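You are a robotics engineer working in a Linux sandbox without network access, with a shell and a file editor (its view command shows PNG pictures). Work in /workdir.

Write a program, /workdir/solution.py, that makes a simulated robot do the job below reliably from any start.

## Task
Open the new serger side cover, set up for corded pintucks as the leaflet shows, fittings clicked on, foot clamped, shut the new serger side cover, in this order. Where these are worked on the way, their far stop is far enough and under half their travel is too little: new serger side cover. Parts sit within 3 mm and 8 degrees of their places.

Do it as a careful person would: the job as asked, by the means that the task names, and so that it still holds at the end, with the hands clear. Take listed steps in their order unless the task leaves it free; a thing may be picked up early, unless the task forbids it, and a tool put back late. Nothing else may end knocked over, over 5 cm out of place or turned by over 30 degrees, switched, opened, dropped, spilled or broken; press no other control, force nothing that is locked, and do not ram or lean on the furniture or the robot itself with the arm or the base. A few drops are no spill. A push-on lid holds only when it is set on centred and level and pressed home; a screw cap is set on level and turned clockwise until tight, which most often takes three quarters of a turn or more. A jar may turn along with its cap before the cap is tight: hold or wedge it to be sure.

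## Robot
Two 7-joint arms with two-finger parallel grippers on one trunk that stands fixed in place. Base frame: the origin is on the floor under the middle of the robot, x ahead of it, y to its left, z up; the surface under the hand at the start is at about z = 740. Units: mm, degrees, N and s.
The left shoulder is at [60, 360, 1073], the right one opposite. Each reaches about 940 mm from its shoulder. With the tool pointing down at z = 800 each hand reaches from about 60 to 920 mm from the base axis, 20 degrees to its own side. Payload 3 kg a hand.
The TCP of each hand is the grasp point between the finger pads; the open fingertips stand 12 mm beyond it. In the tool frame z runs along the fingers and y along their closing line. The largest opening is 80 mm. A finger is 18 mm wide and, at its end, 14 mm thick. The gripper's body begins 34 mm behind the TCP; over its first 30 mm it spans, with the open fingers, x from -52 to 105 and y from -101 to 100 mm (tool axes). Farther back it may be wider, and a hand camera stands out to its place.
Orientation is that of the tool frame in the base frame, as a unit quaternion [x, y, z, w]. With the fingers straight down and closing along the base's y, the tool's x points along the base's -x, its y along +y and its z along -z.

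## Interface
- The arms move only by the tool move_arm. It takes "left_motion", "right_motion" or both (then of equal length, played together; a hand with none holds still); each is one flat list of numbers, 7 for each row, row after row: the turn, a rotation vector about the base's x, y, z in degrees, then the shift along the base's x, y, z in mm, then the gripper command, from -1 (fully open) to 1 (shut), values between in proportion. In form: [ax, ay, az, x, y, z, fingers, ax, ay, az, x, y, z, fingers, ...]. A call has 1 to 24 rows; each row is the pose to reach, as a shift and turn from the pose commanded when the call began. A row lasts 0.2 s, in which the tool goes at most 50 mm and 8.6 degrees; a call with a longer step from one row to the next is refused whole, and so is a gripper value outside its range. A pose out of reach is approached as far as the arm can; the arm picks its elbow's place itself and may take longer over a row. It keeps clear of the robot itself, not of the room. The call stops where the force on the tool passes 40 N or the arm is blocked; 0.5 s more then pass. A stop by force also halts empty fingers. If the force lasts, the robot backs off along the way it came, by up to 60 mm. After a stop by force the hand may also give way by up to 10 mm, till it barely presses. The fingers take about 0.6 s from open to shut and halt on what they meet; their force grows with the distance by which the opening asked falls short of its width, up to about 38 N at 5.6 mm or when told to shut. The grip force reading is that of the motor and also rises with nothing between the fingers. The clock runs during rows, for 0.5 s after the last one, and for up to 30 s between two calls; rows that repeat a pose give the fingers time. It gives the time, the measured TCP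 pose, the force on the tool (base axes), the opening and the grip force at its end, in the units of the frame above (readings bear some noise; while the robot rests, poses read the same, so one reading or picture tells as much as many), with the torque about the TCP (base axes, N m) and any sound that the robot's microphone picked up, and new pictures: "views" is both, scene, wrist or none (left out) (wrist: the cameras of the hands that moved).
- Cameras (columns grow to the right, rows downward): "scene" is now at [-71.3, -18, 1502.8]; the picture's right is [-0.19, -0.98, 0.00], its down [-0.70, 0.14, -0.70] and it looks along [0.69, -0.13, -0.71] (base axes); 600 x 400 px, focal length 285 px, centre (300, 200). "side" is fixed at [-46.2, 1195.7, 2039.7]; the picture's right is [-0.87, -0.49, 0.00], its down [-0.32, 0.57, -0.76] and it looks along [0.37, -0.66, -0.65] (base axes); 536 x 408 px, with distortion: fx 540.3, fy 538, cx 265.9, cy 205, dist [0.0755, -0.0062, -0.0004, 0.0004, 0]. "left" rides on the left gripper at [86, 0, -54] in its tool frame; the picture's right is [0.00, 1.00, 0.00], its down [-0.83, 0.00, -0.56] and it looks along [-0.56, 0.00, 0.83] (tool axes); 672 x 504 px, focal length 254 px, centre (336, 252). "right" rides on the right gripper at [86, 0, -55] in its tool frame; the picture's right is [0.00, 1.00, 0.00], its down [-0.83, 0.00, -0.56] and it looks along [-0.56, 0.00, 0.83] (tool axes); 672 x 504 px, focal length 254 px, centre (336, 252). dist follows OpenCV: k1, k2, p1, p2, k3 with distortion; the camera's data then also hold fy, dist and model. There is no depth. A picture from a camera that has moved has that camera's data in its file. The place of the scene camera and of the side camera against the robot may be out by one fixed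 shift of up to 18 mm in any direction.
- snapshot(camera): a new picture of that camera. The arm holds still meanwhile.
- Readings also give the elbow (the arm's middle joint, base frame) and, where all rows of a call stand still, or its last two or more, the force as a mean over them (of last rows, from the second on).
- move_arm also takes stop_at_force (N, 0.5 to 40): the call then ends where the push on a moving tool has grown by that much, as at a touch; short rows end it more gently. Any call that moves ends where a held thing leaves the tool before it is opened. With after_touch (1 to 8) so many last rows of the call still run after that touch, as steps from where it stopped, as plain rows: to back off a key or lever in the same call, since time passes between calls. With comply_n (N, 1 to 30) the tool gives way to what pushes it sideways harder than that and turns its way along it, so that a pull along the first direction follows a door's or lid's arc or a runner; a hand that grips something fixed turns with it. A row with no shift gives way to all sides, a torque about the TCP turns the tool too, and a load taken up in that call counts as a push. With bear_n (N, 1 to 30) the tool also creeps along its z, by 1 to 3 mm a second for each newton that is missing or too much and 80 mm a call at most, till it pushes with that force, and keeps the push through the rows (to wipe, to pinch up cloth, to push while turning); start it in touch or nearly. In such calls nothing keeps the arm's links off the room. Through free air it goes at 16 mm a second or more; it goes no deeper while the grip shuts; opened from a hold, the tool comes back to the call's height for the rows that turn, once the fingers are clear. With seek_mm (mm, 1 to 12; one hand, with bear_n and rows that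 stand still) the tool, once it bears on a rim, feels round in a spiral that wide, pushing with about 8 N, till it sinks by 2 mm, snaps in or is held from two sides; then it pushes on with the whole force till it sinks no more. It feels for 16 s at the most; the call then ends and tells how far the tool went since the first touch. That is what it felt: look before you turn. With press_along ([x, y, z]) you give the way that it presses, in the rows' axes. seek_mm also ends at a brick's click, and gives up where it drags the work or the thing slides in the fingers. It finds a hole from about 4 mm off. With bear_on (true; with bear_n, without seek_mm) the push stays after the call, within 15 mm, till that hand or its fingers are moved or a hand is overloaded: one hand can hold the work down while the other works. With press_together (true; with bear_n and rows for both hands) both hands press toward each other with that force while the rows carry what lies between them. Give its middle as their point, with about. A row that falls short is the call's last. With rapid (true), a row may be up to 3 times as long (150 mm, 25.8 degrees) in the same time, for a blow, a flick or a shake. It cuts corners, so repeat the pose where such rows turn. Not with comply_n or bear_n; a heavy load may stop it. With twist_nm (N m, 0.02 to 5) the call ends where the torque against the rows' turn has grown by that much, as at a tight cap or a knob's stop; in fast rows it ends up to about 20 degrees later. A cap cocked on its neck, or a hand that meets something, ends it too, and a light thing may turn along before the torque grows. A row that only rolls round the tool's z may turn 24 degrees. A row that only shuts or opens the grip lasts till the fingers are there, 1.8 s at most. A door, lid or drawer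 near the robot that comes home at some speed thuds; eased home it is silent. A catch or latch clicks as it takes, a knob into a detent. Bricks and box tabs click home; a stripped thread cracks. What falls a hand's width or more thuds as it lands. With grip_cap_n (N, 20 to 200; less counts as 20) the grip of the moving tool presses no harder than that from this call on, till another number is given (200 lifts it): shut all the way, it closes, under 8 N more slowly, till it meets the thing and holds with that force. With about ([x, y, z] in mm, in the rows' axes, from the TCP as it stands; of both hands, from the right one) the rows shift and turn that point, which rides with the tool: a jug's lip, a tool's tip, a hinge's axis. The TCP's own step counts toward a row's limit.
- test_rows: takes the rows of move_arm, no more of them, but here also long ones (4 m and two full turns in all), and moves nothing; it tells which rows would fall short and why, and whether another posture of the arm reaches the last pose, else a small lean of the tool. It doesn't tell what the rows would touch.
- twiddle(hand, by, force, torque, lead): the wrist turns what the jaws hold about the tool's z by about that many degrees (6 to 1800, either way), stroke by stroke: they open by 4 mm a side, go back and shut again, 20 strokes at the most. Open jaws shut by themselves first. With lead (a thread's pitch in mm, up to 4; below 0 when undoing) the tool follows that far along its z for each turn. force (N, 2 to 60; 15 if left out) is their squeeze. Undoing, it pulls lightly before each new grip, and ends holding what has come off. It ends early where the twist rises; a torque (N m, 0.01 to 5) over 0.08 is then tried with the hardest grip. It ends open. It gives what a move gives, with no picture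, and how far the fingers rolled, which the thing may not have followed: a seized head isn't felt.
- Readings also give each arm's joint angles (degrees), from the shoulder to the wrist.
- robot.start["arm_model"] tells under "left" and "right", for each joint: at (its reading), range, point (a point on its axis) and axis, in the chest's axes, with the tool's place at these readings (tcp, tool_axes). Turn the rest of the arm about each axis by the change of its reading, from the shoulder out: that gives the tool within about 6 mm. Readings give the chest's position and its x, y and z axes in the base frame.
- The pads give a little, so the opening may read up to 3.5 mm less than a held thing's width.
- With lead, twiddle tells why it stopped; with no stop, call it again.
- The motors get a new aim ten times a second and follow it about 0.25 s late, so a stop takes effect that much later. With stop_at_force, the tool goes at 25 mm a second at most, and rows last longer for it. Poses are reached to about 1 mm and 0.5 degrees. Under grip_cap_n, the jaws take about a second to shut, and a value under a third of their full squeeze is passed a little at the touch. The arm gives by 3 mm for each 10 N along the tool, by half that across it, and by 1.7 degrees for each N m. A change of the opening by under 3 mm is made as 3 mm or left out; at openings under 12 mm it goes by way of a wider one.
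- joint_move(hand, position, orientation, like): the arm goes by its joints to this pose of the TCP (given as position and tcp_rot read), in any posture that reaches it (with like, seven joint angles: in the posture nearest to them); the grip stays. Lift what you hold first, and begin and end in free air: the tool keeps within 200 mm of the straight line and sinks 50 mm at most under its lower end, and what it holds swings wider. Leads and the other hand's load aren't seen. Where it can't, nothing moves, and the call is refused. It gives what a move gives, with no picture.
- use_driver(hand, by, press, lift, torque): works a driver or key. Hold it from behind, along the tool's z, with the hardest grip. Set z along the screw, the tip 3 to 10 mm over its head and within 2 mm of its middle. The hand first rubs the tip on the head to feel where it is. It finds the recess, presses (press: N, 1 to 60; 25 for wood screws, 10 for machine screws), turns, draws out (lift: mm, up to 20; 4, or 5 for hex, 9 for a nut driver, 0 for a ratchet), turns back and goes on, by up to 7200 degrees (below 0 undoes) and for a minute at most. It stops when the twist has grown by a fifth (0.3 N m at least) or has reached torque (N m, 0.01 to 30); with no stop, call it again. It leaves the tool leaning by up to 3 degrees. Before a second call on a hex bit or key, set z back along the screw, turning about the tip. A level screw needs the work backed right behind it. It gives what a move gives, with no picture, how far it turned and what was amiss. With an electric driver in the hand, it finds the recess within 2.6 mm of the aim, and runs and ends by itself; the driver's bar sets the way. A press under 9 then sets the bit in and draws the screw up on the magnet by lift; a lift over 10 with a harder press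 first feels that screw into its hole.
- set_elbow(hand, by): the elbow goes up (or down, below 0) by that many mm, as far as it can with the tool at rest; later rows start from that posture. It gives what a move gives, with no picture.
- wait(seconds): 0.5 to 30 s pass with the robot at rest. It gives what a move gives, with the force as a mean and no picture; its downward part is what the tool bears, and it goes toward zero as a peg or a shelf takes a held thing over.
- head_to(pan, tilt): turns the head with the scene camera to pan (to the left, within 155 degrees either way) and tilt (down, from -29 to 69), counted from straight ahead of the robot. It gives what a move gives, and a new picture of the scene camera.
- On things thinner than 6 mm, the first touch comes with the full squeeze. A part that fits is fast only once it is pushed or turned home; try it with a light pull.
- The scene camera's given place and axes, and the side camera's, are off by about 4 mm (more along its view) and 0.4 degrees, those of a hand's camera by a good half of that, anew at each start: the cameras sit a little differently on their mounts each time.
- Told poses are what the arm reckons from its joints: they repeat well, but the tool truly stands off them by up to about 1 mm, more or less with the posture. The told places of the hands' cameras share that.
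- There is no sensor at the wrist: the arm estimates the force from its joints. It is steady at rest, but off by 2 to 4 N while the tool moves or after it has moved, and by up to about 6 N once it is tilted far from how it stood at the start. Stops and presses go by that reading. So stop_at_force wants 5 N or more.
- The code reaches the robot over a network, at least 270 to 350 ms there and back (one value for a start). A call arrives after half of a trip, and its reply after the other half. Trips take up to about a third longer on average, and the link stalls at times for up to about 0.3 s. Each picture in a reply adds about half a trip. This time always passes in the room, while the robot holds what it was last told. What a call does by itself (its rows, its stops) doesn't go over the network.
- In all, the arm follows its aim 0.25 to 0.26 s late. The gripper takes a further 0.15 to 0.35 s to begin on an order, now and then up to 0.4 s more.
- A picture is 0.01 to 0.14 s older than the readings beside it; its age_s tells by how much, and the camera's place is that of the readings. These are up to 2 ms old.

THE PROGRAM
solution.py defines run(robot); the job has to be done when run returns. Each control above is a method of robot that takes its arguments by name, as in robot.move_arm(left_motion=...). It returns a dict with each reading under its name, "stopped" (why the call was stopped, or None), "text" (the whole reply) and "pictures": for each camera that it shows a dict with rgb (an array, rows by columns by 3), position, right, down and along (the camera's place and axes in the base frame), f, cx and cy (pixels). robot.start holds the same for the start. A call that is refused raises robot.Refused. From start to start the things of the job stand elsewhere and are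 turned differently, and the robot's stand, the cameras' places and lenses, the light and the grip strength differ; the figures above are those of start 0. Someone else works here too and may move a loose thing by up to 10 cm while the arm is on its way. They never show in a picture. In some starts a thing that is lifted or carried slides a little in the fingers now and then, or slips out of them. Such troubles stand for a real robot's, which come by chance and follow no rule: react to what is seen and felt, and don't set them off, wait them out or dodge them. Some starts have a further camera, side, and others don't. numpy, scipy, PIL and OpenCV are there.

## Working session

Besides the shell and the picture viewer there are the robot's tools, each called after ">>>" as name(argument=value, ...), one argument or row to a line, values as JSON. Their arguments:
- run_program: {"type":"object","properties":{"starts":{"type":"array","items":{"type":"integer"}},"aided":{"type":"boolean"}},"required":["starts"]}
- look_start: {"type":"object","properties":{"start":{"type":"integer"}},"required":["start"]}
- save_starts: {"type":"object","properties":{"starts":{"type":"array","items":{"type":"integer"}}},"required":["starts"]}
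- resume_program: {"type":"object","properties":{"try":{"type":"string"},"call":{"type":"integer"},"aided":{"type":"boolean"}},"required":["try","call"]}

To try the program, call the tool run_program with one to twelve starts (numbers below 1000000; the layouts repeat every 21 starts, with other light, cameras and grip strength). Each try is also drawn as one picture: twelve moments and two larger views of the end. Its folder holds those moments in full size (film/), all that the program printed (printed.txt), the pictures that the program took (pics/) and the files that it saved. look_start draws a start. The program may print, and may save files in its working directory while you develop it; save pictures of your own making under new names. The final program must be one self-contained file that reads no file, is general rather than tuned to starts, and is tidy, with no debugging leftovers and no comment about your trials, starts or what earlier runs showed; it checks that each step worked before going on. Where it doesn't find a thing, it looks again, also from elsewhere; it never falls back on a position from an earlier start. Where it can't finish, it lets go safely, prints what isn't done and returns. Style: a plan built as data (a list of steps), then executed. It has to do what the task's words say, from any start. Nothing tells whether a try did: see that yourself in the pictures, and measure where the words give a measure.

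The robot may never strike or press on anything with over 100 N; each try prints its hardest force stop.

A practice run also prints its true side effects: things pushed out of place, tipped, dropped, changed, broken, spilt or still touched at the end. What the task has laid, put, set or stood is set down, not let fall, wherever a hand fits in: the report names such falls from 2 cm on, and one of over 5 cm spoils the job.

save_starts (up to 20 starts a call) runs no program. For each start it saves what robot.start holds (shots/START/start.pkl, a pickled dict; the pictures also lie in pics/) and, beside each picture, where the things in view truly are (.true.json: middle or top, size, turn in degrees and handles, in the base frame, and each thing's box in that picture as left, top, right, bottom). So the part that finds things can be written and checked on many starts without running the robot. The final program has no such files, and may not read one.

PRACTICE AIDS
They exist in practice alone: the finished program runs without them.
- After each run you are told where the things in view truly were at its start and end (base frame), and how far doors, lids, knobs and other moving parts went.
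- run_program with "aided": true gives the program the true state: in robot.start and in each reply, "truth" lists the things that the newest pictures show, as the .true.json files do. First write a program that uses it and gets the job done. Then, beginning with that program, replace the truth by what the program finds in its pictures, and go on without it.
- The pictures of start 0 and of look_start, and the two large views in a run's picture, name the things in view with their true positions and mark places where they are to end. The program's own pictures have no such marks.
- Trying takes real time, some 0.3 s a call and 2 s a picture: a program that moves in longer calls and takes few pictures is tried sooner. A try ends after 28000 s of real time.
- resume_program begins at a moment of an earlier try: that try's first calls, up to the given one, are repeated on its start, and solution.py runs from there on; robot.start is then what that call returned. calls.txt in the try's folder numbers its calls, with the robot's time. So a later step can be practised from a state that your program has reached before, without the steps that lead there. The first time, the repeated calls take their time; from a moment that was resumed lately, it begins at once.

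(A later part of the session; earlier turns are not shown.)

```bash
cd /workdir && cat src/f_fit.py src/f_mount.py src/g_parts.py
```

```text
# ---------------------------------------------------------------- fitting shapes to pictures

def depth_in(polygon, pixels):
    """How far inside a convex outline the pixels lie."""
    along = unit(np.roll(polygon, -1, 0) - polygon)
    return ((pixels[:, None] - polygon) * (along[:, ::-1] * (-1, 1))).sum(-1).min(1)


class Shape:
    """How a thing looks: convex pieces (colour, corners), the upper ones last, and straight edges.

    The colour "any" stands for an outline of either contrast; a piece without a colour only hides others.
    """

    def __init__(self, pieces=(), edges=()):
        self.pieces = [(colour, np.array(points, float)) for colour, points in pieces]
        self.edges = np.array(edges, float).reshape(-1, 2, 3)
        self.tints = {colour: np.vstack([points for own, points in self.pieces if own == colour])
                      for colour, _ in self.pieces if colour not in (None, "any")}
        self.middle = np.vstack([*self.tints.values()] or [Z]).mean(0) * (1, 1, 0)

    def outline(self, view, pose):
        """For each piece: its colour, points on the outline, and the way out in the picture."""
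        hulls = []
        for colour, points in self.pieces:
            pixels = view.project(pose.at(points))
            if pixels.min() < -5e3:
                return
            order = cv2.convexHull(np.float32(pixels), returnPoints=False)[:, 0]
            edge_on = np.ptp(points[:, 2]) == 0 and unit(pose.local(view.pose.p) - points[0])[2] < 0.2
            if len(order) > 2 and not edge_on:
                hulls.append((colour, points[order], pixels[order]))
        for k, (colour, points, _) in enumerate(hulls):
            if colour:
                spots, normals = self.along(view, pose, points, np.roll(points, -1, 0))
                pixels, free = view.project(pose.at(spots)), np.ones(len(spots), bool)
                for j, (other, _, polygon) in enumerate(hulls):
                    if j > k or j < k and other == colour:
                        free &= depth_in(polygon, pixels + normals) < -0.3
                yield colour, spots[free], normals[free]
        if len(self.edges):
            yield ("any", *self.along(view, pose, self.edges[:, 0], self.edges[:, 1]))

    @staticmethod
    def along(view, pose, a, b):
        """Evenly spaced points on the lines from a to b, with the lines' normals in the picture."""
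        runs = view.project(pose.at(b)) - view.project(pose.at(a))
        lengths = np.linalg.norm(runs, axis=1)
        lengths[lengths > 2000] = 0
        ends = np.cumsum(lengths)
        count = int(np.clip(ends[-1] / 2, 12, 240)) if ends[-1] > 6 else 0
        at = (np.arange(count) + 0.5) / max(count, 1) * ends[-1]
        line = np.searchsorted(ends, at)
        share = 1 - (ends[line] - at) / lengths[line]
        return a[line] + (b - a)[line] * share[:, None], unit(runs[line])[:, ::-1] * (1, -1)


def edges_near(view, colour, pixels, normals, reach):
    """How far along each normal the edge of a colour lies, and whether there is a clear one."""
    steps = np.arange(-reach - 2, reach + 2.1, 0.5)
    rgb = view.colours(pixels[:, None] + normals[:, None] * steps[:, None])
    if colour == "any":
        amount = rgb.mean(-1)
        drop = np.abs(amount[:, :-4] - amount[:, 4:]) / (amount.mean(1, keepdims=True) + 0.03)
    else:
        amount = strength(rgb, colour)
        drop = amount[:, :-4] - amount[:, 4:]
    steps, each = steps[2:-2], np.arange(len(pixels))
    peaks = np.where(drop >= ndimage.maximum_filter1d(drop, 3, axis=1), drop, 0)
    best = 2 + np.argmax((np.minimum(peaks, 0.3 + 0.3 * peaks) * (1 - 0.4 * (steps / reach) ** 2))[:, 2:-2], 1)
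    window = np.stack([drop[each, best + k] for k in range(-2, 3)], 1)
    weights = np.maximum(window - 0.6 * window[:, 2:3], 1e-6)
    clear = peaks[each, best] > 0.09
    if colour != "any":
        clear &= looks(rgb[each, best - 1], colour, 1.5)
    return steps[best] + weights @ np.arange(-1, 1.1, 0.5) / weights.sum(1), clear


def fit(views, shape, pose, leeway, axes=np.eye(3), reaches=(6, 3, 2, 1.5)):
    """Moves a shape onto its outline in the views.

    The leeway says how far it may shift along, and turn about, each of the axes. Returns the pose
    and, for each view that should show it, the share of the outline that was found.
    """
    leeway, start, x = vec(*leeway), pose, np.zeros(6)

    def moved(by):
        return Pose(start.p + axes @ (by * leeway)[:3], from_vector(axes @ (by * leeway)[3:]) @ start.R)
    for reach in reaches:
        pose, nudged = moved(x), [moved(x + 1e-3 * e) for e in np.eye(6)]
        slopes, offsets, shares = [np.empty((0, 6))], [np.empty(0)], []
        for view in views:
            found = shown = whole = 0
            for colour, spots, normals in shape.outline(view, pose):
                pixels = view.project(pose.at(spots))
                seen = view.shows(pixels + 2 * normals) & view.shows(pixels - 2 * normals)
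                whole += len(seen)
                if seen.any():
                    spots, normals, pixels = spots[seen], normals[seen], pixels[seen]
                    offset, clear = edges_near(view, colour, pixels, normals, reach)
                    slope = np.stack([((view.project(p.at(spots)) - pixels) * normals).sum(1) for p in nudged], 1)
                    slopes.append(slope[clear] * 1e3)
                    offsets.append(offset[clear])
                    found, shown = found + (clear & (np.abs(offset) < 1.2)).sum(), shown + len(clear)
            if shown > 0.3 * whole:
                shares.append(found / shown)
        slope, offset, step = np.vstack(slopes), np.concatenate(offsets), np.zeros(6)
        for scale in (reach, reach / 2, reach / 4, reach / 4):
            weighted = slope.T / (1 + ((offset - slope @ step) / scale) ** 2)
            step = np.linalg.solve(weighted @ slope + np.eye(6), weighted @ offset - x)
        x = x + step
    return moved(x), shares


def support(shares):
    """One figure for how well a fit held: other things may hide the shape in half of the views."""
    return float(np.mean(sorted(shares)[len(shares) // 2:])) if shares else 0.0


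def best_fit(views, shape, starts, leeway, **options):
    """The best of the fits from several starts: (support, pose)."""
    pose, shares = max((fit(views, shape, start, leeway, **options) for start in starts),
                       key=lambda pair: sum(pair[1]) / (len(pair[1]) + 0.2))
    return support(shares), pose


def likely(views, shape, attitude, places, count):
    """Those of the places where the views best show a shape's colours, and others round them."""
    scores, size = np.zeros(len(places)), 22.0
    for colour, points in shape.tints.items():
        points = attitude.at(points) - attitude.at(shape.middle) * (1, 1, 0)
        middle, radius = points.mean(0), np.ptp(points[:, :2], axis=0).max() / 2
        inner = middle + 0.6 * (points[::len(points) // 6 + 1] - middle)
        outer = rings((1.2 * radius + 4, points[:, 2].min()), count=6) + middle * (1, 1, 0)
        total, weights = np.zeros(len(places)), np.full(len(places), 0.25 * len(views))
        for view in views:
            seen = np.flatnonzero(view.shows(view.project(places + middle)))
            inside, outside = (view.tinted(colour, places[seen, None] + probes).mean(1) for probes in (inner, outer))
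            total[seen] += inside - outside
            weights[seen] += 1
        scores, size = scores + total / weights / len(shape.tints), max(size, radius)
    best = []
    while len(best) < count and scores.max(initial=0) > 0.04:
        best.append(places[np.argmax(scores)])
        scores[np.linalg.norm(places - best[-1], axis=1) < size] = 0
    return best


def search(views, shape, attitudes, places, leeway, count=6):
    """The best fits of a shape, in any of its attitudes, over the places: (support, pose), the best first."""
    found = []
    for place in likely(views, shape, attitudes[0], places, count):
        near = sorted((view for view in views if view.shows(view.project(place + attitudes[0].p))),
                      key=lambda view: np.linalg.norm(view.pose.p - place))[:6]
        poses = [pose.shifted(place - pose.at(shape.middle) * (1, 1, 0)) for pose in attitudes]
        score, pose = best_fit(near, shape, poses, leeway, reaches=(8, 5, 3, 2, 1.5))
        if all(np.linalg.norm(pose.p - other.p) > 12 for _, other in found):
            found.append((score, pose))
    return sorted(found, key=lambda pair: -pair[0])


# ---------------------------------------------------------------- how the cameras sit on the hands

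PAD_EDGES = np.array([[(9, 1, 8.8), (9, 8, 8.8)], [(9, 9.35, 7), (9, 9.35, -4)],
                      [(7, 9.35, -5.15), (-7, 9.35, -5.15)], [(-9, 1, -5.85), (-9, 8, -5.85)]])


def matches(views):
    """Pixels that show the same spots, for each pair of views that share enough of them."""
    sift, matcher = cv2.SIFT_create(1500, contrastThreshold=0.015, enable_precise_upscale=True), cv2.BFMatcher()
    features, found = [], []
    for view in views:
        spots, codes = sift.detectAndCompute(cv2.cvtColor(view.raw, cv2.COLOR_RGB2GRAY), np.uint8(view.clear))
        if len(spots) > 8:
            features.append((view, np.array([spot.pt for spot in spots]), codes))
    for (a, spots_a, codes_a), (b, spots_b, codes_b) in itertools.combinations(features, 2):
        pairs = np.array([(best.queryIdx, best.trainIdx) for best, second in matcher.knnMatch(codes_a, codes_b, k=2)
                          if best.distance < 0.75 * second.distance], int).reshape(-1, 2)
        here, there = spots_a[pairs[:, 0]], spots_b[pairs[:, 1]]
        near = np.abs(passing(a, here, b, there)) < 4
        if near.sum() >= 6 and np.linalg.norm(a.pose.p - b.pose.p) > 25:
            found.append((a, here[near], b, there[near]))
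    return found


def passing(a, here, b, there):
    """By how many pixels the rays of two views miss each other."""
    base, rays_a, rays_b = b.pose.p - a.pose.p, a.rays(here), b.rays(there)
    spread = np.sum(np.cross(base, rays_a) ** 2 + np.cross(base, rays_b) ** 2, 1)
    return a.focal * np.cross(rays_a, rays_b) @ base / np.sqrt(spread + 1e-9)


def shift_by_fingers(hand, views):
    """Where the camera sits, going by the edges of the open fingers' pads in its views."""
    own = [view for view in views if view.hand is hand]
    still = copy.copy(own[0])
    still.raw, still.clear = np.uint8(np.median([view.raw for view in own], axis=0)), np.ones_like(still.clear)
    still.pose = HAND_CAMERA @ hand.correction
    pad = PAD_EDGES + (0, still.gap / 2, 0)
    seen, shares = fit([still], Shape(edges=np.vstack([pad, pad * (1, -1, 1)])), Pose((0, 0, 0)), (5, 5, 5, 0, 0, 0),
                       reaches=(8, 4, 2, 2))
    return hand.correction.p - seen.p @ HAND_CAMERA.R if support(shares) > 0.6 else None


def calibrate(hands, views):
    """Finds how each camera sits on its hand. Returns the matches that it went by."""
    found, shifts = matches(views), [None] * len(hands)

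    def misses(x):
        for hand, shift, six in zip(hands, shifts, x.reshape(-1, 6)):
            hand.correction = Pose(six[:3] if shift is None else shift, from_vector(six[3:] / 10))
        for view in views:
            view.pose = view.told @ view.hand.correction
        return np.concatenate([x * 0.1] + [passing(*match) for match in found])
    x = np.zeros(6 * len(hands))
    for _ in range(2):
        x = least_squares(misses, x, loss="cauchy", f_scale=0.3).x
        misses(x)
        shifts = [shift_by_fingers(hand, views) for hand in hands]
    misses(x)
    return found


# ---------------------------------------------------------------- the serger and its parts

BED, DECK, PIN_TOP, MAST_TOP = 855.0, 949.0, 1010.0, 1144.0
PINS = [(153.0, -186.7), (153.0, -258.8), (147.7, -335.0), (54.7, -339.8)]
MAST = (98.0, -278.8)
HINGE, COVER_TRAVEL = vec(0, 0, 758), 55.0
LEVER_PIVOT, LEVER_TRAVEL = vec(0.3, 36, 912), 50.0
SERGER_BODY = {
    "bed": Block((-130, -184, TABLE), (126, -58, BED)),
    "pillar": Block((-38, -308, TABLE), (173, -183, DECK)),
    "door handle": Block((-46, -300, 866), (-36, -284, 902)),
    "head": Block((-34, -308, 920), (75, 31, 1016), 38),
    "thread guides": Block((70, -308, 940), (83, -120, 998)),
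    "face": Block((-34, -58, 903), (74, 31, 975), 6),
    "take-up": Block((-42, -56, 908), (-30, -24, 1005), 3),
    "needle housing": Block((-39, -80, 922), (-15, -59, 950)),
    "needle": Block((-38, -80, 880), (25, -60, 925)),
    "slider": Block((-42, -126, 950), (-30, -102, 968)),
    "selector": Block((-44, -262, 955), (-30, -240, 975)),
    "dial": Block((-30, -329, 940), (14, -305, 984), 21),
    "feed lever": Block((-33, -331, 802), (1, -305, 815)),
    "handwheel": Block((50, -332, 786), (118, -305, 854), 33),
    "deck": Block((21, -364, 893), (191, -149, DECK)),
    "lever": Block((-30, 28, 886), (8, 44, 921)),
    "mast": Post((*MAST, DECK), MAST_TOP - DECK, 6.5),
    **{f"pin {k}": Post((*pin, DECK), PIN_TOP - DECK, 6.5, 3) for k, pin in enumerate(PINS)}}
COVER_BODY = {
    "cover wall": Block((-125, -8, -6), (126, 2, 96)),
    "cover top": Block((-129, -58, 88), (126, 2, 96)),
    "cover front": Block((-122, -58, 0), (-80, 0, 96)),
    "cover back": Block((116, -58, 0), (126, 0, 96)),
    "cover handle": Block((-51, 0, 79), (-9, 9, 87))}
BED_EDGES = [[(*a, BED), (*b, BED)] for a, b in [
    ((-129.9, -62), (-129.9, -170)), ((-115, -183.8), (-40, -183.8)), ((-35.1, -92), (-35.1, -178)),
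    ((-80, -87), (-40, -87)), ((-82.7, -60), (-82.7, -85))]]
COVER_EDGES = [[(-129.9, -15, 97), (-129.9, -52, 97)], [(-115, 1.3, 97), (-45, 1.3, 97)]]
DECK_EDGES = [[(*a, DECK), (*b, DECK)] for a, b in [
    ((190.8, -165), (190.8, -345)), ((40, -364.3), (175, -364.3)), ((100, -148.7), (175, -148.7))]]
LABEL = ("red", corners((-31.2, -92, 948.5), (-31.2, -61, 972)))
UPRIGHTS = [("any", rings((6.3, DECK), (3, PIN_TOP)) + (*pin, 0)) for pin in PINS] + [
    ("any", rings((5, DECK), (5, 1108)) + (*MAST, 0)), ("any", rings((6.5, 1108), (6.5, MAST_TOP)) + (*MAST, 0))]
SERGER = Shape([LABEL, *UPRIGHTS], BED_EDGES + DECK_EDGES + list(np.add(COVER_EDGES, HINGE)))


class Kind:
    """A sort of part: how it looks, the room that it takes, and where it is gripped.

    Its origin is in the middle of its underside. The pads reach down to `low` over that and close to `gap`.
    """

    def __init__(self, pieces, body, low=0.0, gap=0.0, rests=(TABLE, BED), is_round=True, leeway=None):
        self.shape, self.body, self.rests, self.is_round = Shape(pieces), body, rests, is_round
        self.low, self.gap, self.opening = low, gap, max(gap + 12, 26)
        self.balls = np.vstack([solid.balls() for solid in body])
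        self.leeway = leeway or (10, 10, 0, 0, 0, 0 if is_round else 15)

    def attitudes(self, height):
        return [level(0, 0, height, yaw) for yaw in range(0, 1 if self.is_round else 360, 30)]

    def grasp(self, base, azimuth, tilt):
        """The tool's pose with the middle of its pads over the base."""
        height = self.low + 9 * (math.cos(math.radians(tilt)) + abs(math.sin(math.radians(tilt))))
        return placed(pointing(azimuth, tilt), base + height * Z, PAD_MIDDLE)


def cone_kind(colour):
    return Kind([(colour, rings((26.3, 8), (17, 103))), (None, rings((12, 103), (12, 112))),
                 ("black", rings((5, 112)))],
                [Post((0, 0, 0), 103, 27.5, 17), Post((0, 0, 103), 9, 12)], 82, 38)


HOLDER = Kind([("grey", rings((25, 0), (25, 3))), ("grey", rings((17, 3), (12.5, 44))), ("black", rings((7, 44)))],
              [Post((0, 0, 0), 3, 25), Post((0, 0, 3), 41, 17, 12.5)], 30, 25.5)
REEL = Kind([("purple", rings((19, 3), (19, 33))), ("any", rings((21, 33), (21, 36))), ("black", rings((7, 36)))],
            [Post((0, 0, 0), 36, 21)], 26, 41)
CAP = Kind([("red", rings((17, 0), (17, 3))), ("red", rings((10, 3), (10, 12)))],
           [Post((0, 0, 0), 3, 17), Post((0, 0, 3), 9, 10)], 4.2, 19)
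FOOT = Kind([("any", np.vstack([corners((-9.3, -8, 0), (9.3, 16, 2.4)), corners((-9.3, -20.8, 5), (9.3, -20.8, 6.6))])),
             ("orange", corners((-8.5, 14.2, 4.9), (8.5, 20.1, 4.9)))],
            [Block((-9.3, -21, 0), (9.3, 21, 8))], 0, 18, (760.0, TABLE, BED), False)
GUIDE = Kind([("orange", np.vstack([corners((-5, -5.7, 2), (15, 5.7, 2)), corners((-1, -5.7, 5.4), (8.5, 5.7, 5.4))])),
              ("orange", corners((-15, -6, 0), (15, 6, 2))),
              ("orange", rings((4.9, -4.3), (4.9, 4.3))[:, (0, 2, 1)] + (4, 0, 10.3))],
             [Block((-15, -6, 0), (15, 6, 3)), Block((-1, -5, 3), (9, 5, 15))], 2.8, 9, (756.0, TABLE, BED), False)
BAR = Kind([("any", rings((3, 56), (3, 170))), ("any", corners((-88, -7, 170), (170, 7, 177)))],
           [Post((0, 0, 0), 169, 3), Block((-89, -8, 168), (171, 21, 179))], 85, 5.3,
           is_round=False, leeway=(1, 1, 0, 0.5, 0.5, 3))
STAND = Kind([("wood", corners((-45, -35, 10), (45, 35, 10))), ("any", corners((-50, -40, 0), (50, 40, 10))),
              (None, rings((12, 10), (12, 65)))],
             [Block((-50, -40, 0), (50, 40, 10)), Post((0, 0, 10), 55, 12)], is_round=False)


class Part:
    """A part, where it was last seen, and whether it is still to be fitted."""

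    def __init__(self, name, kind):
        self.name, self.kind, self.pose, self.loose = name, kind, None, True

    def solids(self):
        return [solid.moved(self.pose) for solid in self.kind.body]
```

```bash
cd /workdir && cat src/h_bench.py src/i_stance.py
```

```text
# ---------------------------------------------------------------- what stands where

REACH = (vec(150, -1100), vec(1150, 900))
SURE = 0.62


def around(centre, radius, spacing):
    places = grid(centre[:2] - radius, centre[:2] + radius, spacing).reshape(-1, 3)
    return places[np.linalg.norm((places - centre)[:, :2], axis=1) <= radius]


def crossings(found):
    """The points in the room that matched pixels show."""
    points = [np.empty((0, 3))]
    for a, here, b, there in found:
        rays_a, rays_b = a.rays(here), b.rays(there)
        across = np.cross(rays_a, rays_b)
        good = (np.abs(passing(a, here, b, there)) < 0.6) & (np.linalg.norm(across, axis=1) > 0.15)
        depths = np.sum(np.cross(b.pose.p - a.pose.p, rays_b) * across, 1) / (np.sum(across ** 2, 1) + 1e-9)
        points.append((a.pose.p + rays_a * depths[:, None])[good & (depths > 0)])
    return np.vstack(points)


class Bench:
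    """The serger, its parts and all else on the table, as last seen."""

    def __init__(self):
        kinds = {"guide": GUIDE, "foot": FOOT, "reel": REEL, "cap": CAP, "bar": BAR, "stand": STAND,
                 **{f"holder {k}": HOLDER for k in (1, 2, 3)},
                 **{f"{colour} cone": cone_kind(colour) for colour in ("orange", "yellow", "blue")}}
        self.parts = {name: Part(name, kind) for name, kind in kinds.items()}
        self.serger, self.cover, self.clutter, self.bare = None, 0.0, [], None

    def cover_frame(self, angle):
        return self.serger @ Pose(HINGE, turn(X, -angle))

    def things(self):
        """The solids of everything, by name."""
        things = {"table": [Block((*REACH[0], TABLE - 40), (*REACH[1], TABLE))], "clutter": self.clutter}
        if self.serger:
            things.update({name: [solid.moved(self.serger)] for name, solid in SERGER_BODY.items()})
            things.update({name: [solid.moved(self.cover_frame(self.cover))] for name, solid in COVER_BODY.items()})
        return {**things, **{name: part.solids() for name, part in self.parts.items() if part.pose}}

    def solids(self, *without):
        return [solid for name, solids in self.things().items() if name not in without for solid in solids]

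    def named(self, *names):
        return [solid for name, solids in self.things().items() if name in names for solid in solids]

    def lacking(self, parts):
        other = copy.copy(self)
        other.parts = {name: part for name, part in self.parts.items() if part not in parts}
        return other

    def spot_of(self, part):
        if part.kind is BAR:
            return Spot(part.pose, ("stand", "table"), 75)
        return Spot(part.pose, ("table",), 160) if part.pose.p[2] < BED - 5 else Spot(part.pose, ("bed",), 12)

    def seat(self, pin, height):
        """The spot on one of the pins, over whatever is on it already."""
        pose = self.serger @ level(*PINS[pin], height)
        below = [name for name, part in self.parts.items()
                 if not part.loose and np.linalg.norm((part.pose.p - pose.p)[:2]) < 10]
        return Spot(pose, (f"pin {pin}", "deck", *below), PIN_TOP + 10 - height)

    def free_places(self, low, high, wanted, avoid=()):
        """Places on bare table between two corners, the free ones near the wanted one first."""
        places = grid(low, high, 20).reshape(-1, 3) + TABLE * Z
        points = self.serger.at(places)
        bare = ndimage.map_coordinates(self.bare, (points[:, :2] - REACH[0]).T / 10, order=1)
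        room = clearance([*self.solids("table"), *avoid], np.c_[points + 30 * Z, 0 * bare][:, None], 110.0)
        scores = np.minimum(3 * bare, room) - 0.1 * np.linalg.norm(places[:, :2] - wanted, axis=1)
        return points[np.argsort(-scores)][:12]

    def find_serger(self, views):
        """From its red label, with its front turned any way toward the robot."""
        label, rough = Shape([LABEL]), Shape([LABEL], SERGER.edges)
        for place in likely(views, label, level(0, 0, 0), grid(*REACH, 5).reshape(-1, 3), 8):
            starts = [placed(turn(Z, yaw), place, label.middle) for yaw in range(-72, 73, 8)]
            _, pose = best_fit(views, rough, starts, (10, 10, 0, 0, 0, 5), reaches=(10, 6, 3))
            pose, shares = fit(views, SERGER, pose, (5, 5, 0, 0, 0, 2))
            if support(shares) > SURE:
                self.serger = pose
                return

    def find(self, part, views, places):
        """Looks for a part over the places, where no other one is known to be. True if it is there."""
        kind = part.kind
        if kind is BAR:
            return self.find_bar(views, places)
        others = [other.pose.p for other in self.parts.values() if other.pose and other is not part]
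        for height in kind.rests:
            for score, pose in search(views, kind.shape, kind.attitudes(height), places, kind.leeway):
                if score > SURE and all(np.linalg.norm(pose.p - other) > 20 for other in others):
                    part.pose = pose
                    return True
        return False

    def find_bar(self, views, places):
        """The bar is in the wooden stand that it rises from, its arms along the stand's length."""
        for _, stand in search(views, STAND.shape, STAND.attitudes(TABLE)[:6], places, STAND.leeway, 10):
            starts = [stand @ level(0, 0, 10, yaw) for yaw in (0, 180)]
            score, pose = best_fit(views, BAR.shape, starts, BAR.leeway, reaches=(4, 3, 2, 2))
            if score > SURE:
                self.parts["bar"].pose, self.parts["stand"].pose = pose, stand
                return True
        return False

    def find_all(self, views):
        """Looks for whatever hasn't been found yet. Returns the names of what is still missing."""
        if self.serger is None:
            self.find_serger(views)
        if self.serger is None:
            return ["serger"]
        guide = self.parts["guide"]
        for part in self.parts.values():
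            areas = [(self.serger.at((0, -200, 0)), radius, 5) for radius in (560, 800)]
            if part.kind is FOOT:
                areas = [(guide.pose.p, radius, 2.5) for radius in (80, 180) if guide.pose]
            if part.pose is None and part.kind is not STAND:
                any(self.find(part, views, around(*area)) for area in areas)
        return [name for name, part in self.parts.items() if part.pose is None]

    def lies_open(self, part, view):
        """Whether a view should show the part, if it is still where it was."""
        points = part.pose.at(np.vstack([points for _, points in part.kind.shape.pieces]))
        sight = np.linspace(view.pose.p, points.mean(0), 40)[:-1]
        return (view.shows(view.project(points)).mean() > 0.85 and np.linalg.norm(sight[0] - sight[-1]) < 450 and
                clearance(self.solids(part.name, "table", "stand", "clutter"), np.c_[sight, 0 * sight[:, 0]]) > 6)

    def measure(self, part, views, reaches=(12, 6, 3, 2, 2)):
        """Fits a part anew where it was last seen. False if it isn't there."""
        pose, shares = fit(views, part.kind.shape, part.pose, part.kind.leeway, reaches=reaches)
        if support(shares) > SURE:
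            part.pose = pose
        return support(shares) > SURE

    def review(self, view):
        """Follows up the loose parts that a view no longer shows in their places. Returns their names."""
        moved = []
        for part in self.parts.values():
            if part.loose and part.pose and part.kind.is_round and self.lies_open(part, view):
                before = part.pose
                if not self.measure(part, [view]) and not self.find(part, [view], around(before.p, 130, 4)):
                    if max(view.tinted(colour, before.at(0.7 * points + 0.3 * points.mean(0))).mean()
                           for colour, points in part.kind.shape.tints.items() if colour != "black") < 0.15:
                        part.pose = None
                if part.pose is None or np.linalg.norm(part.pose.p - before.p) > 6:
                    moved.append(part.name)
                else:
                    part.pose = before
        return moved

    def map_clutter(self, views, found):
        """Maps what else stands on the table: by where no bare top is seen, and by matched pixels."""
        cells, known = grid(*REACH, 10), self.solids("table", "clutter")
        levels = TABLE + np.arange(0, 230, 12.0)
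        points = cells[:, :, None] + levels[:, None] * Z
        bare, filled = np.zeros((2, *points.shape[:-1]))
        for view in views:
            free = np.uint8(view.clear)
            for solid in known:
                pixels = view.project(solid.corners())
                if pixels.min() > -5e3:
                    cv2.fillConvexPoly(free, cv2.convexHull(np.int32(pixels)), 0)
            rgb = view.raw / view.white
            plain = (rgb.min(-1) > 0.45) & (np.ptp(rgb, axis=-1) < 0.2 * rgb.max(-1))
            pixels = view.project(points)
            bare += view.shows(pixels, plain & (free > 0))
            filled += view.shows(pixels, ~plain & (free > 0))
        table = ndimage.binary_opening((bare[..., 0] >= 2) & (bare[..., 0] > 2 * filled[..., 0]), iterations=2)
        hidden = bare[..., 0] + filled[..., 0] < 2
        top = ndimage.binary_fill_holes(ndimage.binary_closing(table | hidden, iterations=4))
        stacked = np.cumprod((filled >= 2) & (filled > 2.5 * bare), -1).sum(-1) * ndimage.binary_erosion(top)
        heights = ndimage.grey_dilation(np.where(stacked > 3, TABLE + 12.0 * stacked, 0), 3)
        spots = crossings(found)
        spots = spots[(spots[:, 2] > TABLE + 25) & (spots[:, 2] < MAST_TOP) &
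                      ((spots[:, :2] > REACH[0]) & (spots[:, :2] < REACH[1])).all(1)]
        spots = spots[clearance(known, np.c_[spots, 0 * spots[:, 0]][:, None]) > 20]
        spots = spots[cKDTree(spots).query_ball_point(spots, 30, return_length=True) >= 6]
        printed = np.zeros_like(heights)
        np.maximum.at(printed, tuple(np.int32((spots[:, :2] - REACH[0]) / 10 + 0.5).T), spots[:, 2] + 25)
        disc = np.linalg.norm(grid((-3, -3), (3, 3), 1), axis=-1) < 3.3
        beside_known = clearance(known, np.dstack([cells + (TABLE + 20) * Z, 0 * heights])[..., None, :], 60.0) < 50
        heights = np.maximum(heights * ~beside_known, ndimage.grey_dilation(printed, footprint=disc))
        self.clutter, self.bare = [Relief(cells, heights)], ndimage.distance_transform_edt(table, 10)


# ---------------------------------------------------------------- choosing how to carry a round part

ROOMY, GOOD = 12.0, 6.0
TILTS = (0, 10, -10, 20, -20, 30, -30, 40, -40, 50, -50, 60, -60)
LEVEL_TILTS = (-78, 78, -86, 70, -70)
BED_STOP = (-90, -138, BED)


def shifts_along(way):
    """Shifts at short steps from none through those of the way."""
    return np.vstack([np.linspace(a, b, int(np.linalg.norm(b - a) / 15) + 2) for a, b in zip([0 * Z, *way], way)])


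class Spot:
    """A place where a part stands or is to stand, the things it rests on there, and the lift that frees it."""

    def __init__(self, pose, ground, rise, short=0.0):
        self.pose, self.ground, self.rise, self.short = pose, ground, rise, short

    def raised(self, by):
        """The same for a part that slides down the last bit by itself, where no hand fits in."""
        return Spot(self.pose.shifted(by * Z), self.ground, self.rise - by, by)


class Stance:
    """A hand at a spot: its pose, the shifts by which it comes and goes with the part, and the one without."""

    def __init__(self, score, hand, spot, pose, loaded, empty):
        self.score, self.hand, self.spot, self.pose, self.loaded, self.empty = score, hand, spot, pose, loaded, empty


class Chooser:
    """Finds the roomiest way to carry a part, as the bench stands now."""

    def __init__(self, bench, hands):
        self.bench, self.hands = bench, hands
        self.stance, self.ways_off = functools.cache(self.stance), functools.cache(self.ways_off)

    def ways_off(self, kind, spot, name):
        """Rows of shifts that free a part, the plainest first: straight up, or first aside along the table."""
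        if spot.ground != ("table",):
            return [[spot.rise * Z]]
        balls, solids = carried(kind.balls, spot.pose), self.bench.solids(name, *spot.ground)
        ways = []
        for aside in [0 * Z, *rings((20, 4), (45, 4), (80, 4), (130, 4), count=12)]:
            way = [aside, aside + spot.rise * Z][not aside.any():]
            room = clearance(solids, swept(balls, shifts_along(way)), ROOMY)
            if room.min() > min(room[0], GOOD) - 1:
                ways.append((min(room[-8:].min(), GOOD) - 0.03 * np.linalg.norm(aside), way))
        return [way for _, way in sorted(ways, key=lambda pair: -pair[0])]

    def stance(self, hand, kind, spot, tilt, name=None):
        """The roomiest stance with this tilt that the arm can take, or None. A name says that the part is there."""
        rolls = sorted(range(-170, 171, 5), key=abs)
        poses = [kind.grasp(spot.pose.p, hand.middle + roll, tilt) for roll in rolls]
        poses = [pose for pose in poses if hand.chain.spare(pose) > 2]
        if not poses:
            return None
        solids, ground = self.bench.solids(name, *spot.ground), self.bench.named(*spot.ground)
        own = hand_balls(kind.opening)
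        bodies = np.array([carried(own, pose) for pose in poses])
        bounds = np.min([clearance(solids, bodies, ROOMY), 4 * clearance(ground, bodies, ROOMY),
                         [hand.chain.spare(pose) for pose in poses]], axis=0)
        out, best, least = 55.0 if spot.rise > 100 else max(55.0, spot.rise), None, 2.0
        for k in np.argsort(-bounds.round(), kind="stable"):
            if bounds[k] < least + 0.5:
                break
            pose, back = poses[k], -poses[k].R[:, 2]

            def roomiest(ways):
                found = (0.0, None)
                for way in ways:
                    room = min(clearance(solids, swept(bodies[k], shifts_along(way)), ROOMY).min(), bounds[k],
                               hand.chain.spare(pose.shifted(way[-1])))
                    found = (room, way) if room > found[0] else found
                    if room > bounds[k] - 2:
                        break
                return found
            without, empty = roomiest([[out * Z]] * (abs(tilt) < 65) + [[out * back]] * (tilt != 0))
            if without <= least:
                continue
            ways = self.ways_off(kind, spot, name)
            with_part, loaded = roomiest(ways[:4] + [way for way in ways[4:] if tilt and
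                                                     abs(wrapped(heading(way[0]) - heading(back))) < 25])
            palm = clearance(self.bench.named(name), swept(bodies[k, :len(PALM)], np.outer((0, 0.5, 1), empty[0])))
            score = min(with_part, without, 2 * palm.min())
            if score > least:
                score = min(score, hand.arm_room(solids + ground, [pose.shifted(by) for by in (*empty, 0 * Z, *loaded)]))
            if score > least:
                best, least = Stance(score, hand, spot, pose, loaded, empty[0]), score
        return best

    def carry(self, part, source, target):
        """The best single carry, as (score, [(stance to take it, stance to leave it)])."""
        best = (0.0, [])
        for tilt in LEVEL_TILTS if part.kind is BAR else TILTS:
            cost = 0.0 if part.kind is BAR else 0.04 * abs(tilt)
            for hand in self.hands:
                if best[0] >= ROOMY - cost - 1:
                    return best
                leave = self.stance(hand, part.kind, target, tilt)
                if leave and leave.score - cost > best[0]:
                    take = self.stance(hand, part.kind, source, tilt, part.name)
                    if take and min(take.score, leave.score) - cost > best[0]:
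                        best = min(take.score, leave.score) - cost, [(take, leave)]
        return best

    def carries(self, parts, target):
        """The best way to bring one of the parts to the target, in one carry or by way of a stop: (score, part, legs)."""
        sources = {part: self.bench.spot_of(part) for part in parts}
        targets, stops = [target], [None]
        if parts[0].kind is not BAR:
            stops += [Spot(self.bench.serger @ level(*BED_STOP), ("bed",), 12), *self.table_spots(parts)[:1]]
        if parts[0].kind is HOLDER:
            targets += [target.raised(8), target.raised(17)]
        best = (0.0, parts[0], [])
        for goal, stop, (part, source) in itertools.product(targets, stops, sources.items()):
            if best[0] >= GOOD and part is parts[0]:
                break
            if stop is None:
                score, legs = self.carry(part, source, goal)
            elif np.linalg.norm(stop.pose.p - source.pose.p) > 60:
                last = self.carry(part, stop, goal)
                first = self.carry(part, source, stop) if 0.85 * last[0] > best[0] else (0, [])
                score, legs = 0.85 * min(first[0], last[0]), first[1] + last[1]
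            else:
                continue
            if score > best[0]:
                best = score, part, legs
        return best

    def table_spots(self, parts):
        """Free spots to the right of the serger, well away from the parts."""
        away = [Post(part.pose.p, 100, 130) for part in parts]
        return [Spot(Pose(place), ("table",), 160)
                for place in self.bench.free_places((-320, -700), (260, -200), (-80, -470), away)]

    def next_move(self, parts, target):
        """The part to carry next and its legs: one of the parts, or a neighbour that has to make room for it."""
        score, part, legs = self.carries(parts, target)
        neighbours = sorted((other for other in self.bench.parts.values()
                             if other.loose and other.kind.is_round and other not in parts),
                            key=lambda other: np.linalg.norm(other.pose.p - part.pose.p))[:4]
        for group in [[other] for other in neighbours] + [neighbours] if score < GOOD / 2 and neighbours else ():
            if Chooser(self.bench.lacking(group), self.hands).carries(parts, target)[0] > score + 2:
                for other, spot in itertools.product(group, self.table_spots(parts)[:4]):
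                    room, aside = self.carry(other, self.bench.spot_of(other), spot)
                    if room > GOOD / 2:
                        return other, aside
        if score <= 0:
            raise Trouble(f"no hand can bring the {part.name} to its place")
        return part, legs
```

```bash
cd /workdir && cat src/j_work.py
```

```text
# ---------------------------------------------------------------- the moves that the steps are made of

OUTLOOKS = {
    "left": [(430, 330, 1220, -10, 8), (380, 90, 1200, 15, 22), (620, 230, 1220, 20, -20), (620, 440, 1200, -60, 10),
             (680, 300, 1200, -105, -8)],
    "right": [(430, -450, 1220, 5, 8), (380, -190, 1200, -5, 22), (660, -380, 1220, -30, -20),
              (560, -750, 1200, -20, 10), (620, -620, 1200, 60, 10), (700, -500, 1200, 105, -8)]}


class Hold:
    """A part in a hand: how it lies in the tool's frame, as last seen by the hand's own camera."""

    def __init__(self, hand, part):
        self.hand, self.part, self.gap, self.source = hand, part, hand.gap, part.pose
        self.pose = hand.pose.inverse() @ part.pose
        if part.kind is not BAR:
            self.pose.p[1] -= hand.pose.local(part.pose.at(part.kind.low * Z))[1]
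        self.seen = self.see(hand.look(), self.pose)
        hand.load, part.pose = carried(part.kind.balls, self.pose), None

    def see(self, view, start):
        tool, shape = self.hand.pose, self.part.kind.shape
        score, pose = best_fit([view], shape, [tool @ start.shifted(by * tool.R[2]) for by in (0, -5)],
                               (3, 0.5, 3, 0.5, 5, 0.5), axes=tool.R, reaches=(12, 8, 4, 2, 2))
        return tool.inverse() @ pose if score > 0.5 else None

    def check(self):
        """Follows up any slide in the fingers. Returns the view that it went by."""
        view, tool = self.hand.look(), self.hand.pose
        if self.hand.gap < self.gap / 2:
            raise Trouble(f"the {self.part.name} has slipped out of the fingers")
        seen = self.seen and self.see(view, self.seen)
        if seen:
            points = self.part.kind.balls[:, :3]
            before, now = (view.project(tool.at(pose.at(points))) for pose in (self.seen, seen))
            if np.median(np.linalg.norm(now - before, axis=1)[view.shows(before)]) > 2:
                self.pose, self.seen = seen @ self.seen.inverse() @ self.pose, seen
        return view

    def tool_for(self, base, R):
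        """The tool's pose, turned about as given, that stands the part upright on a point."""
        lean = np.cross(R @ self.pose.R[:, 2], Z)
        angle = math.degrees(math.asin(np.linalg.norm(lean)))
        return placed(turn(unit(lean), min(angle, 10)) @ R if angle > 1 else R, base, self.pose.p)


class Worker:
    """Both hands at the bench."""

    def __init__(self, robot):
        self.rig, self.bench, self.hold = Rig(robot), Bench(), None
        self.left, self.right, self.parts = self.rig.left, self.rig.right, self.bench.parts

    def on_serger(self, u, v, z, azimuth, tilt, tip=PAD_TIP):
        return self.bench.serger @ placed(pointing(azimuth, tilt), vec(u, v, z), tip)

    def other(self, hand):
        return self.right if hand is self.left else self.left

    def obstacles(self, hand, *without):
        return self.bench.solids(*without) + [self.other(hand).bulk()]

    def try_travel(self, hand, goal, then=()):
        """Goes to a pose from which the ones after it can be reached. False if there is no way."""
        way = hand.plan(self.obstacles(hand), goal, then)
        if way:
            hand.must_go(*way)
            hand.aim = hand.pose
        return way is not None

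    def park(self, hand):
        if np.linalg.norm(hand.pose.p - hand.home.p) > 10 and not self.try_travel(hand, hand.home):
            raise Trouble(f"the {hand.side} hand finds no way back")

    def travel(self, hand, goal, then=()):
        """The same with the other hand parked; if need be from the arm's home, in its posture of rest."""
        self.park(self.other(hand))
        if not self.try_travel(hand, goal, then):
            self.park(hand)
            self.rig.call("joint_move", hand=hand.side, position=hand.home.p.tolist(), like=hand.rest_joints.tolist(),
                          orientation=Rotation.from_matrix(hand.home.R).as_quat().tolist())
            hand.aim = hand.pose
            if not self.try_travel(hand, goal, then):
                raise Trouble(f"the {hand.side} hand finds no way")

    def look_round(self, *hands):
        """Views of the table from above."""
        views = []
        for hand in hands:
            hand.opening = OPEN
            self.park(self.other(hand))
            for *place, azimuth, tilt in OUTLOOKS[hand.side]:
                if self.try_travel(hand, Pose(place, pointing(azimuth, tilt))):
                    views.append(hand.look())
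        return views

    def review(self, view):
        moved = self.bench.review(view)
        if moved:
            raise Trouble(f"no longer in its place: {', '.join(moved)}")
        return view

    def approach(self, hand, part, pose, off, then=()):
        """Brings the empty hand to a shift off its pose at a part. Measures the part anew on the way.

        Returns by how much the part stands off its expected place.
        """
        entry, before, views = pose.shifted(off), part.pose, []
        self.park(self.other(hand))
        if any(self.try_travel(hand, far, [entry, pose]) for far in (entry.shifted(90 * Z), entry.shifted(1.5 * off))):
            views.append(self.review(hand.look()))
        self.travel(hand, entry, [pose, *then])
        views.append(self.review(hand.look()))
        if not self.bench.measure(part, views[-1:]) or not self.bench.measure(part, views, (3, 2, 2)):
            part.pose = None
            raise Trouble(f"the {part.name} isn't where it was")
        if np.linalg.norm(part.pose.p - before.p) > 6:
            raise Trouble(f"the {part.name} has moved")
        return part.pose.p - before.p

    @contextlib.contextmanager
    def reaching_in(self, hand, *way_out):
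        """However the work inside ends, the hand opens as before and comes out, unless it has taken a part."""
        opening = hand.opening
        try:
            yield
        finally:
            if self.hold is None:
                hand.grip(opening)
                hand.go(*(way_out or [hand.aim.backed(45)]), step=10)

    def close_on(self, hand, what, gap):
        hand.grip(0)
        if abs(hand.gap - gap) > 0.1 * gap + 2:
            raise Trouble(f"the fingers have missed the {what}")

    def take(self, hand, part, pose, gap=None):
        """Goes the last bit to a part and grips it."""
        with self.reaching_in(hand, hand.aim):
            if hand.touch(pose, 6, 9) > 3:
                raise Trouble(f"something is in the way to the {part.name}")
            self.close_on(hand, part.name, gap or part.kind.gap)
            self.hold = Hold(hand, part)

    def let_go(self, opening, *way_out):
        hand, part = self.hold.hand, self.hold.part
        part.pose, hand.load, self.hold = hand.pose @ self.hold.pose, NO_LOAD, None
        hand.grip(opening)
        hand.must_go(*way_out, step=10)

    def set_down(self, goal, height=20.0, slack=3.0):
        """Lowers the held part from over its place till it stands. Returns how high it has come to rest."""
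        hand = self.hold.hand
        hand.go_exactly(goal.shifted(height * Z), step=10)
        hand.touch(goal.shifted(-slack * Z), 4 if height > 20 else 2)
        return hand.pose.p[2] - goal.p[2]

    def feel_in(self, goal, height):
        """Feels round for the hole that the held part has missed, and lowers it to the goal."""
        hand = self.hold.hand
        hand.play([hand.aim] * 2, bear_n=10, seek_mm=5, press_along=[0, 0, -1])
        hand.aim = hand.pose
        goal = Pose((*hand.pose.p[:2], goal.p[2]), goal.R)
        if hand.pose.p[2] - goal.p[2] < height - 1.5:
            hand.touch(goal.shifted(-3 * Z))
        return hand.pose.p[2] - goal.p[2]

    def carry(self, part, take, leave, snaps=False):
        """Takes a part by one stance and leaves it by another."""
        hand, spot = take.hand, leave.spot
        hand.opening = part.kind.opening
        pose = take.pose.shifted(part.pose.p - take.spot.pose.p)
        pose = pose.shifted(self.approach(hand, part, pose, take.empty, [pose.shifted(by) for by in take.loaded]))
        self.take(hand, part, pose)
        hand.must_go(*[pose.shifted(by) for by in take.loaded], step=12)
        way_in = [leave.pose.shifted(by) for by in reversed(leave.loaded)]
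        self.travel(hand, way_in[0], way_in[1:] + [leave.pose])
        self.hold.check()
        goal = self.hold.tool_for(spot.pose.p, leave.pose.R)
        for by in leave.loaded[:0:-1]:
            hand.must_go(goal.shifted(by), goal.shifted(leave.loaded[0]), step=12)
        on_pin = spot.ground[0] not in ("table", "bed")
        height = self.set_down(goal, spot.rise - 4 if on_pin else 10, 0 if spot.short else 3)
        if on_pin and height > 6:
            height = self.feel_in(goal, height)
        if height > 6:
            hand.go(goal.shifted(spot.rise * Z), step=10)
            raise Trouble(f"the {part.name} doesn't go down")
        snapped = snaps and hand.press()
        self.let_go(part.kind.opening, hand.pose.shifted(leave.empty))
        if part.kind.is_round:
            part.pose = Pose(spot.pose.p - spot.short * Z)
            self.confirm(hand, part, part.pose)
        return snapped

    def confirm(self, hand, part, place, tolerance=4.0):
        """Looks whether a part that has just been let go stands at a place; if need be, again from higher up."""
        for _ in range(2):
            part.pose = place
            if self.bench.measure(part, [hand.look()]) and np.linalg.norm(part.pose.p - place.p) < tolerance:
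                return
            part.pose = place
            self.try_travel(hand, hand.aim.shifted(50 * Z))
        part.pose = None
        raise Trouble(f"the {part.name} doesn't stand where it was put")

    def recover(self):
        """After a trouble: frees the hands, and finds again what has been lost sight of."""
        if self.hold:
            hand, part, source = self.hold.hand, self.hold.part, self.hold.source
            if hand.gap > self.hold.gap / 2:
                goal = source @ self.hold.pose.inverse()
                self.travel(hand, goal.shifted(80 * Z), [goal])
                self.set_down(goal)
                self.let_go(part.kind.opening, goal.backed(55))
                part.pose = source
            hand.load, self.hold = NO_LOAD, None
        if self.bench.serger and any(part.pose is None for part in self.parts.values()):
            self.bench.find_all(self.look_round(self.left, self.right))
```

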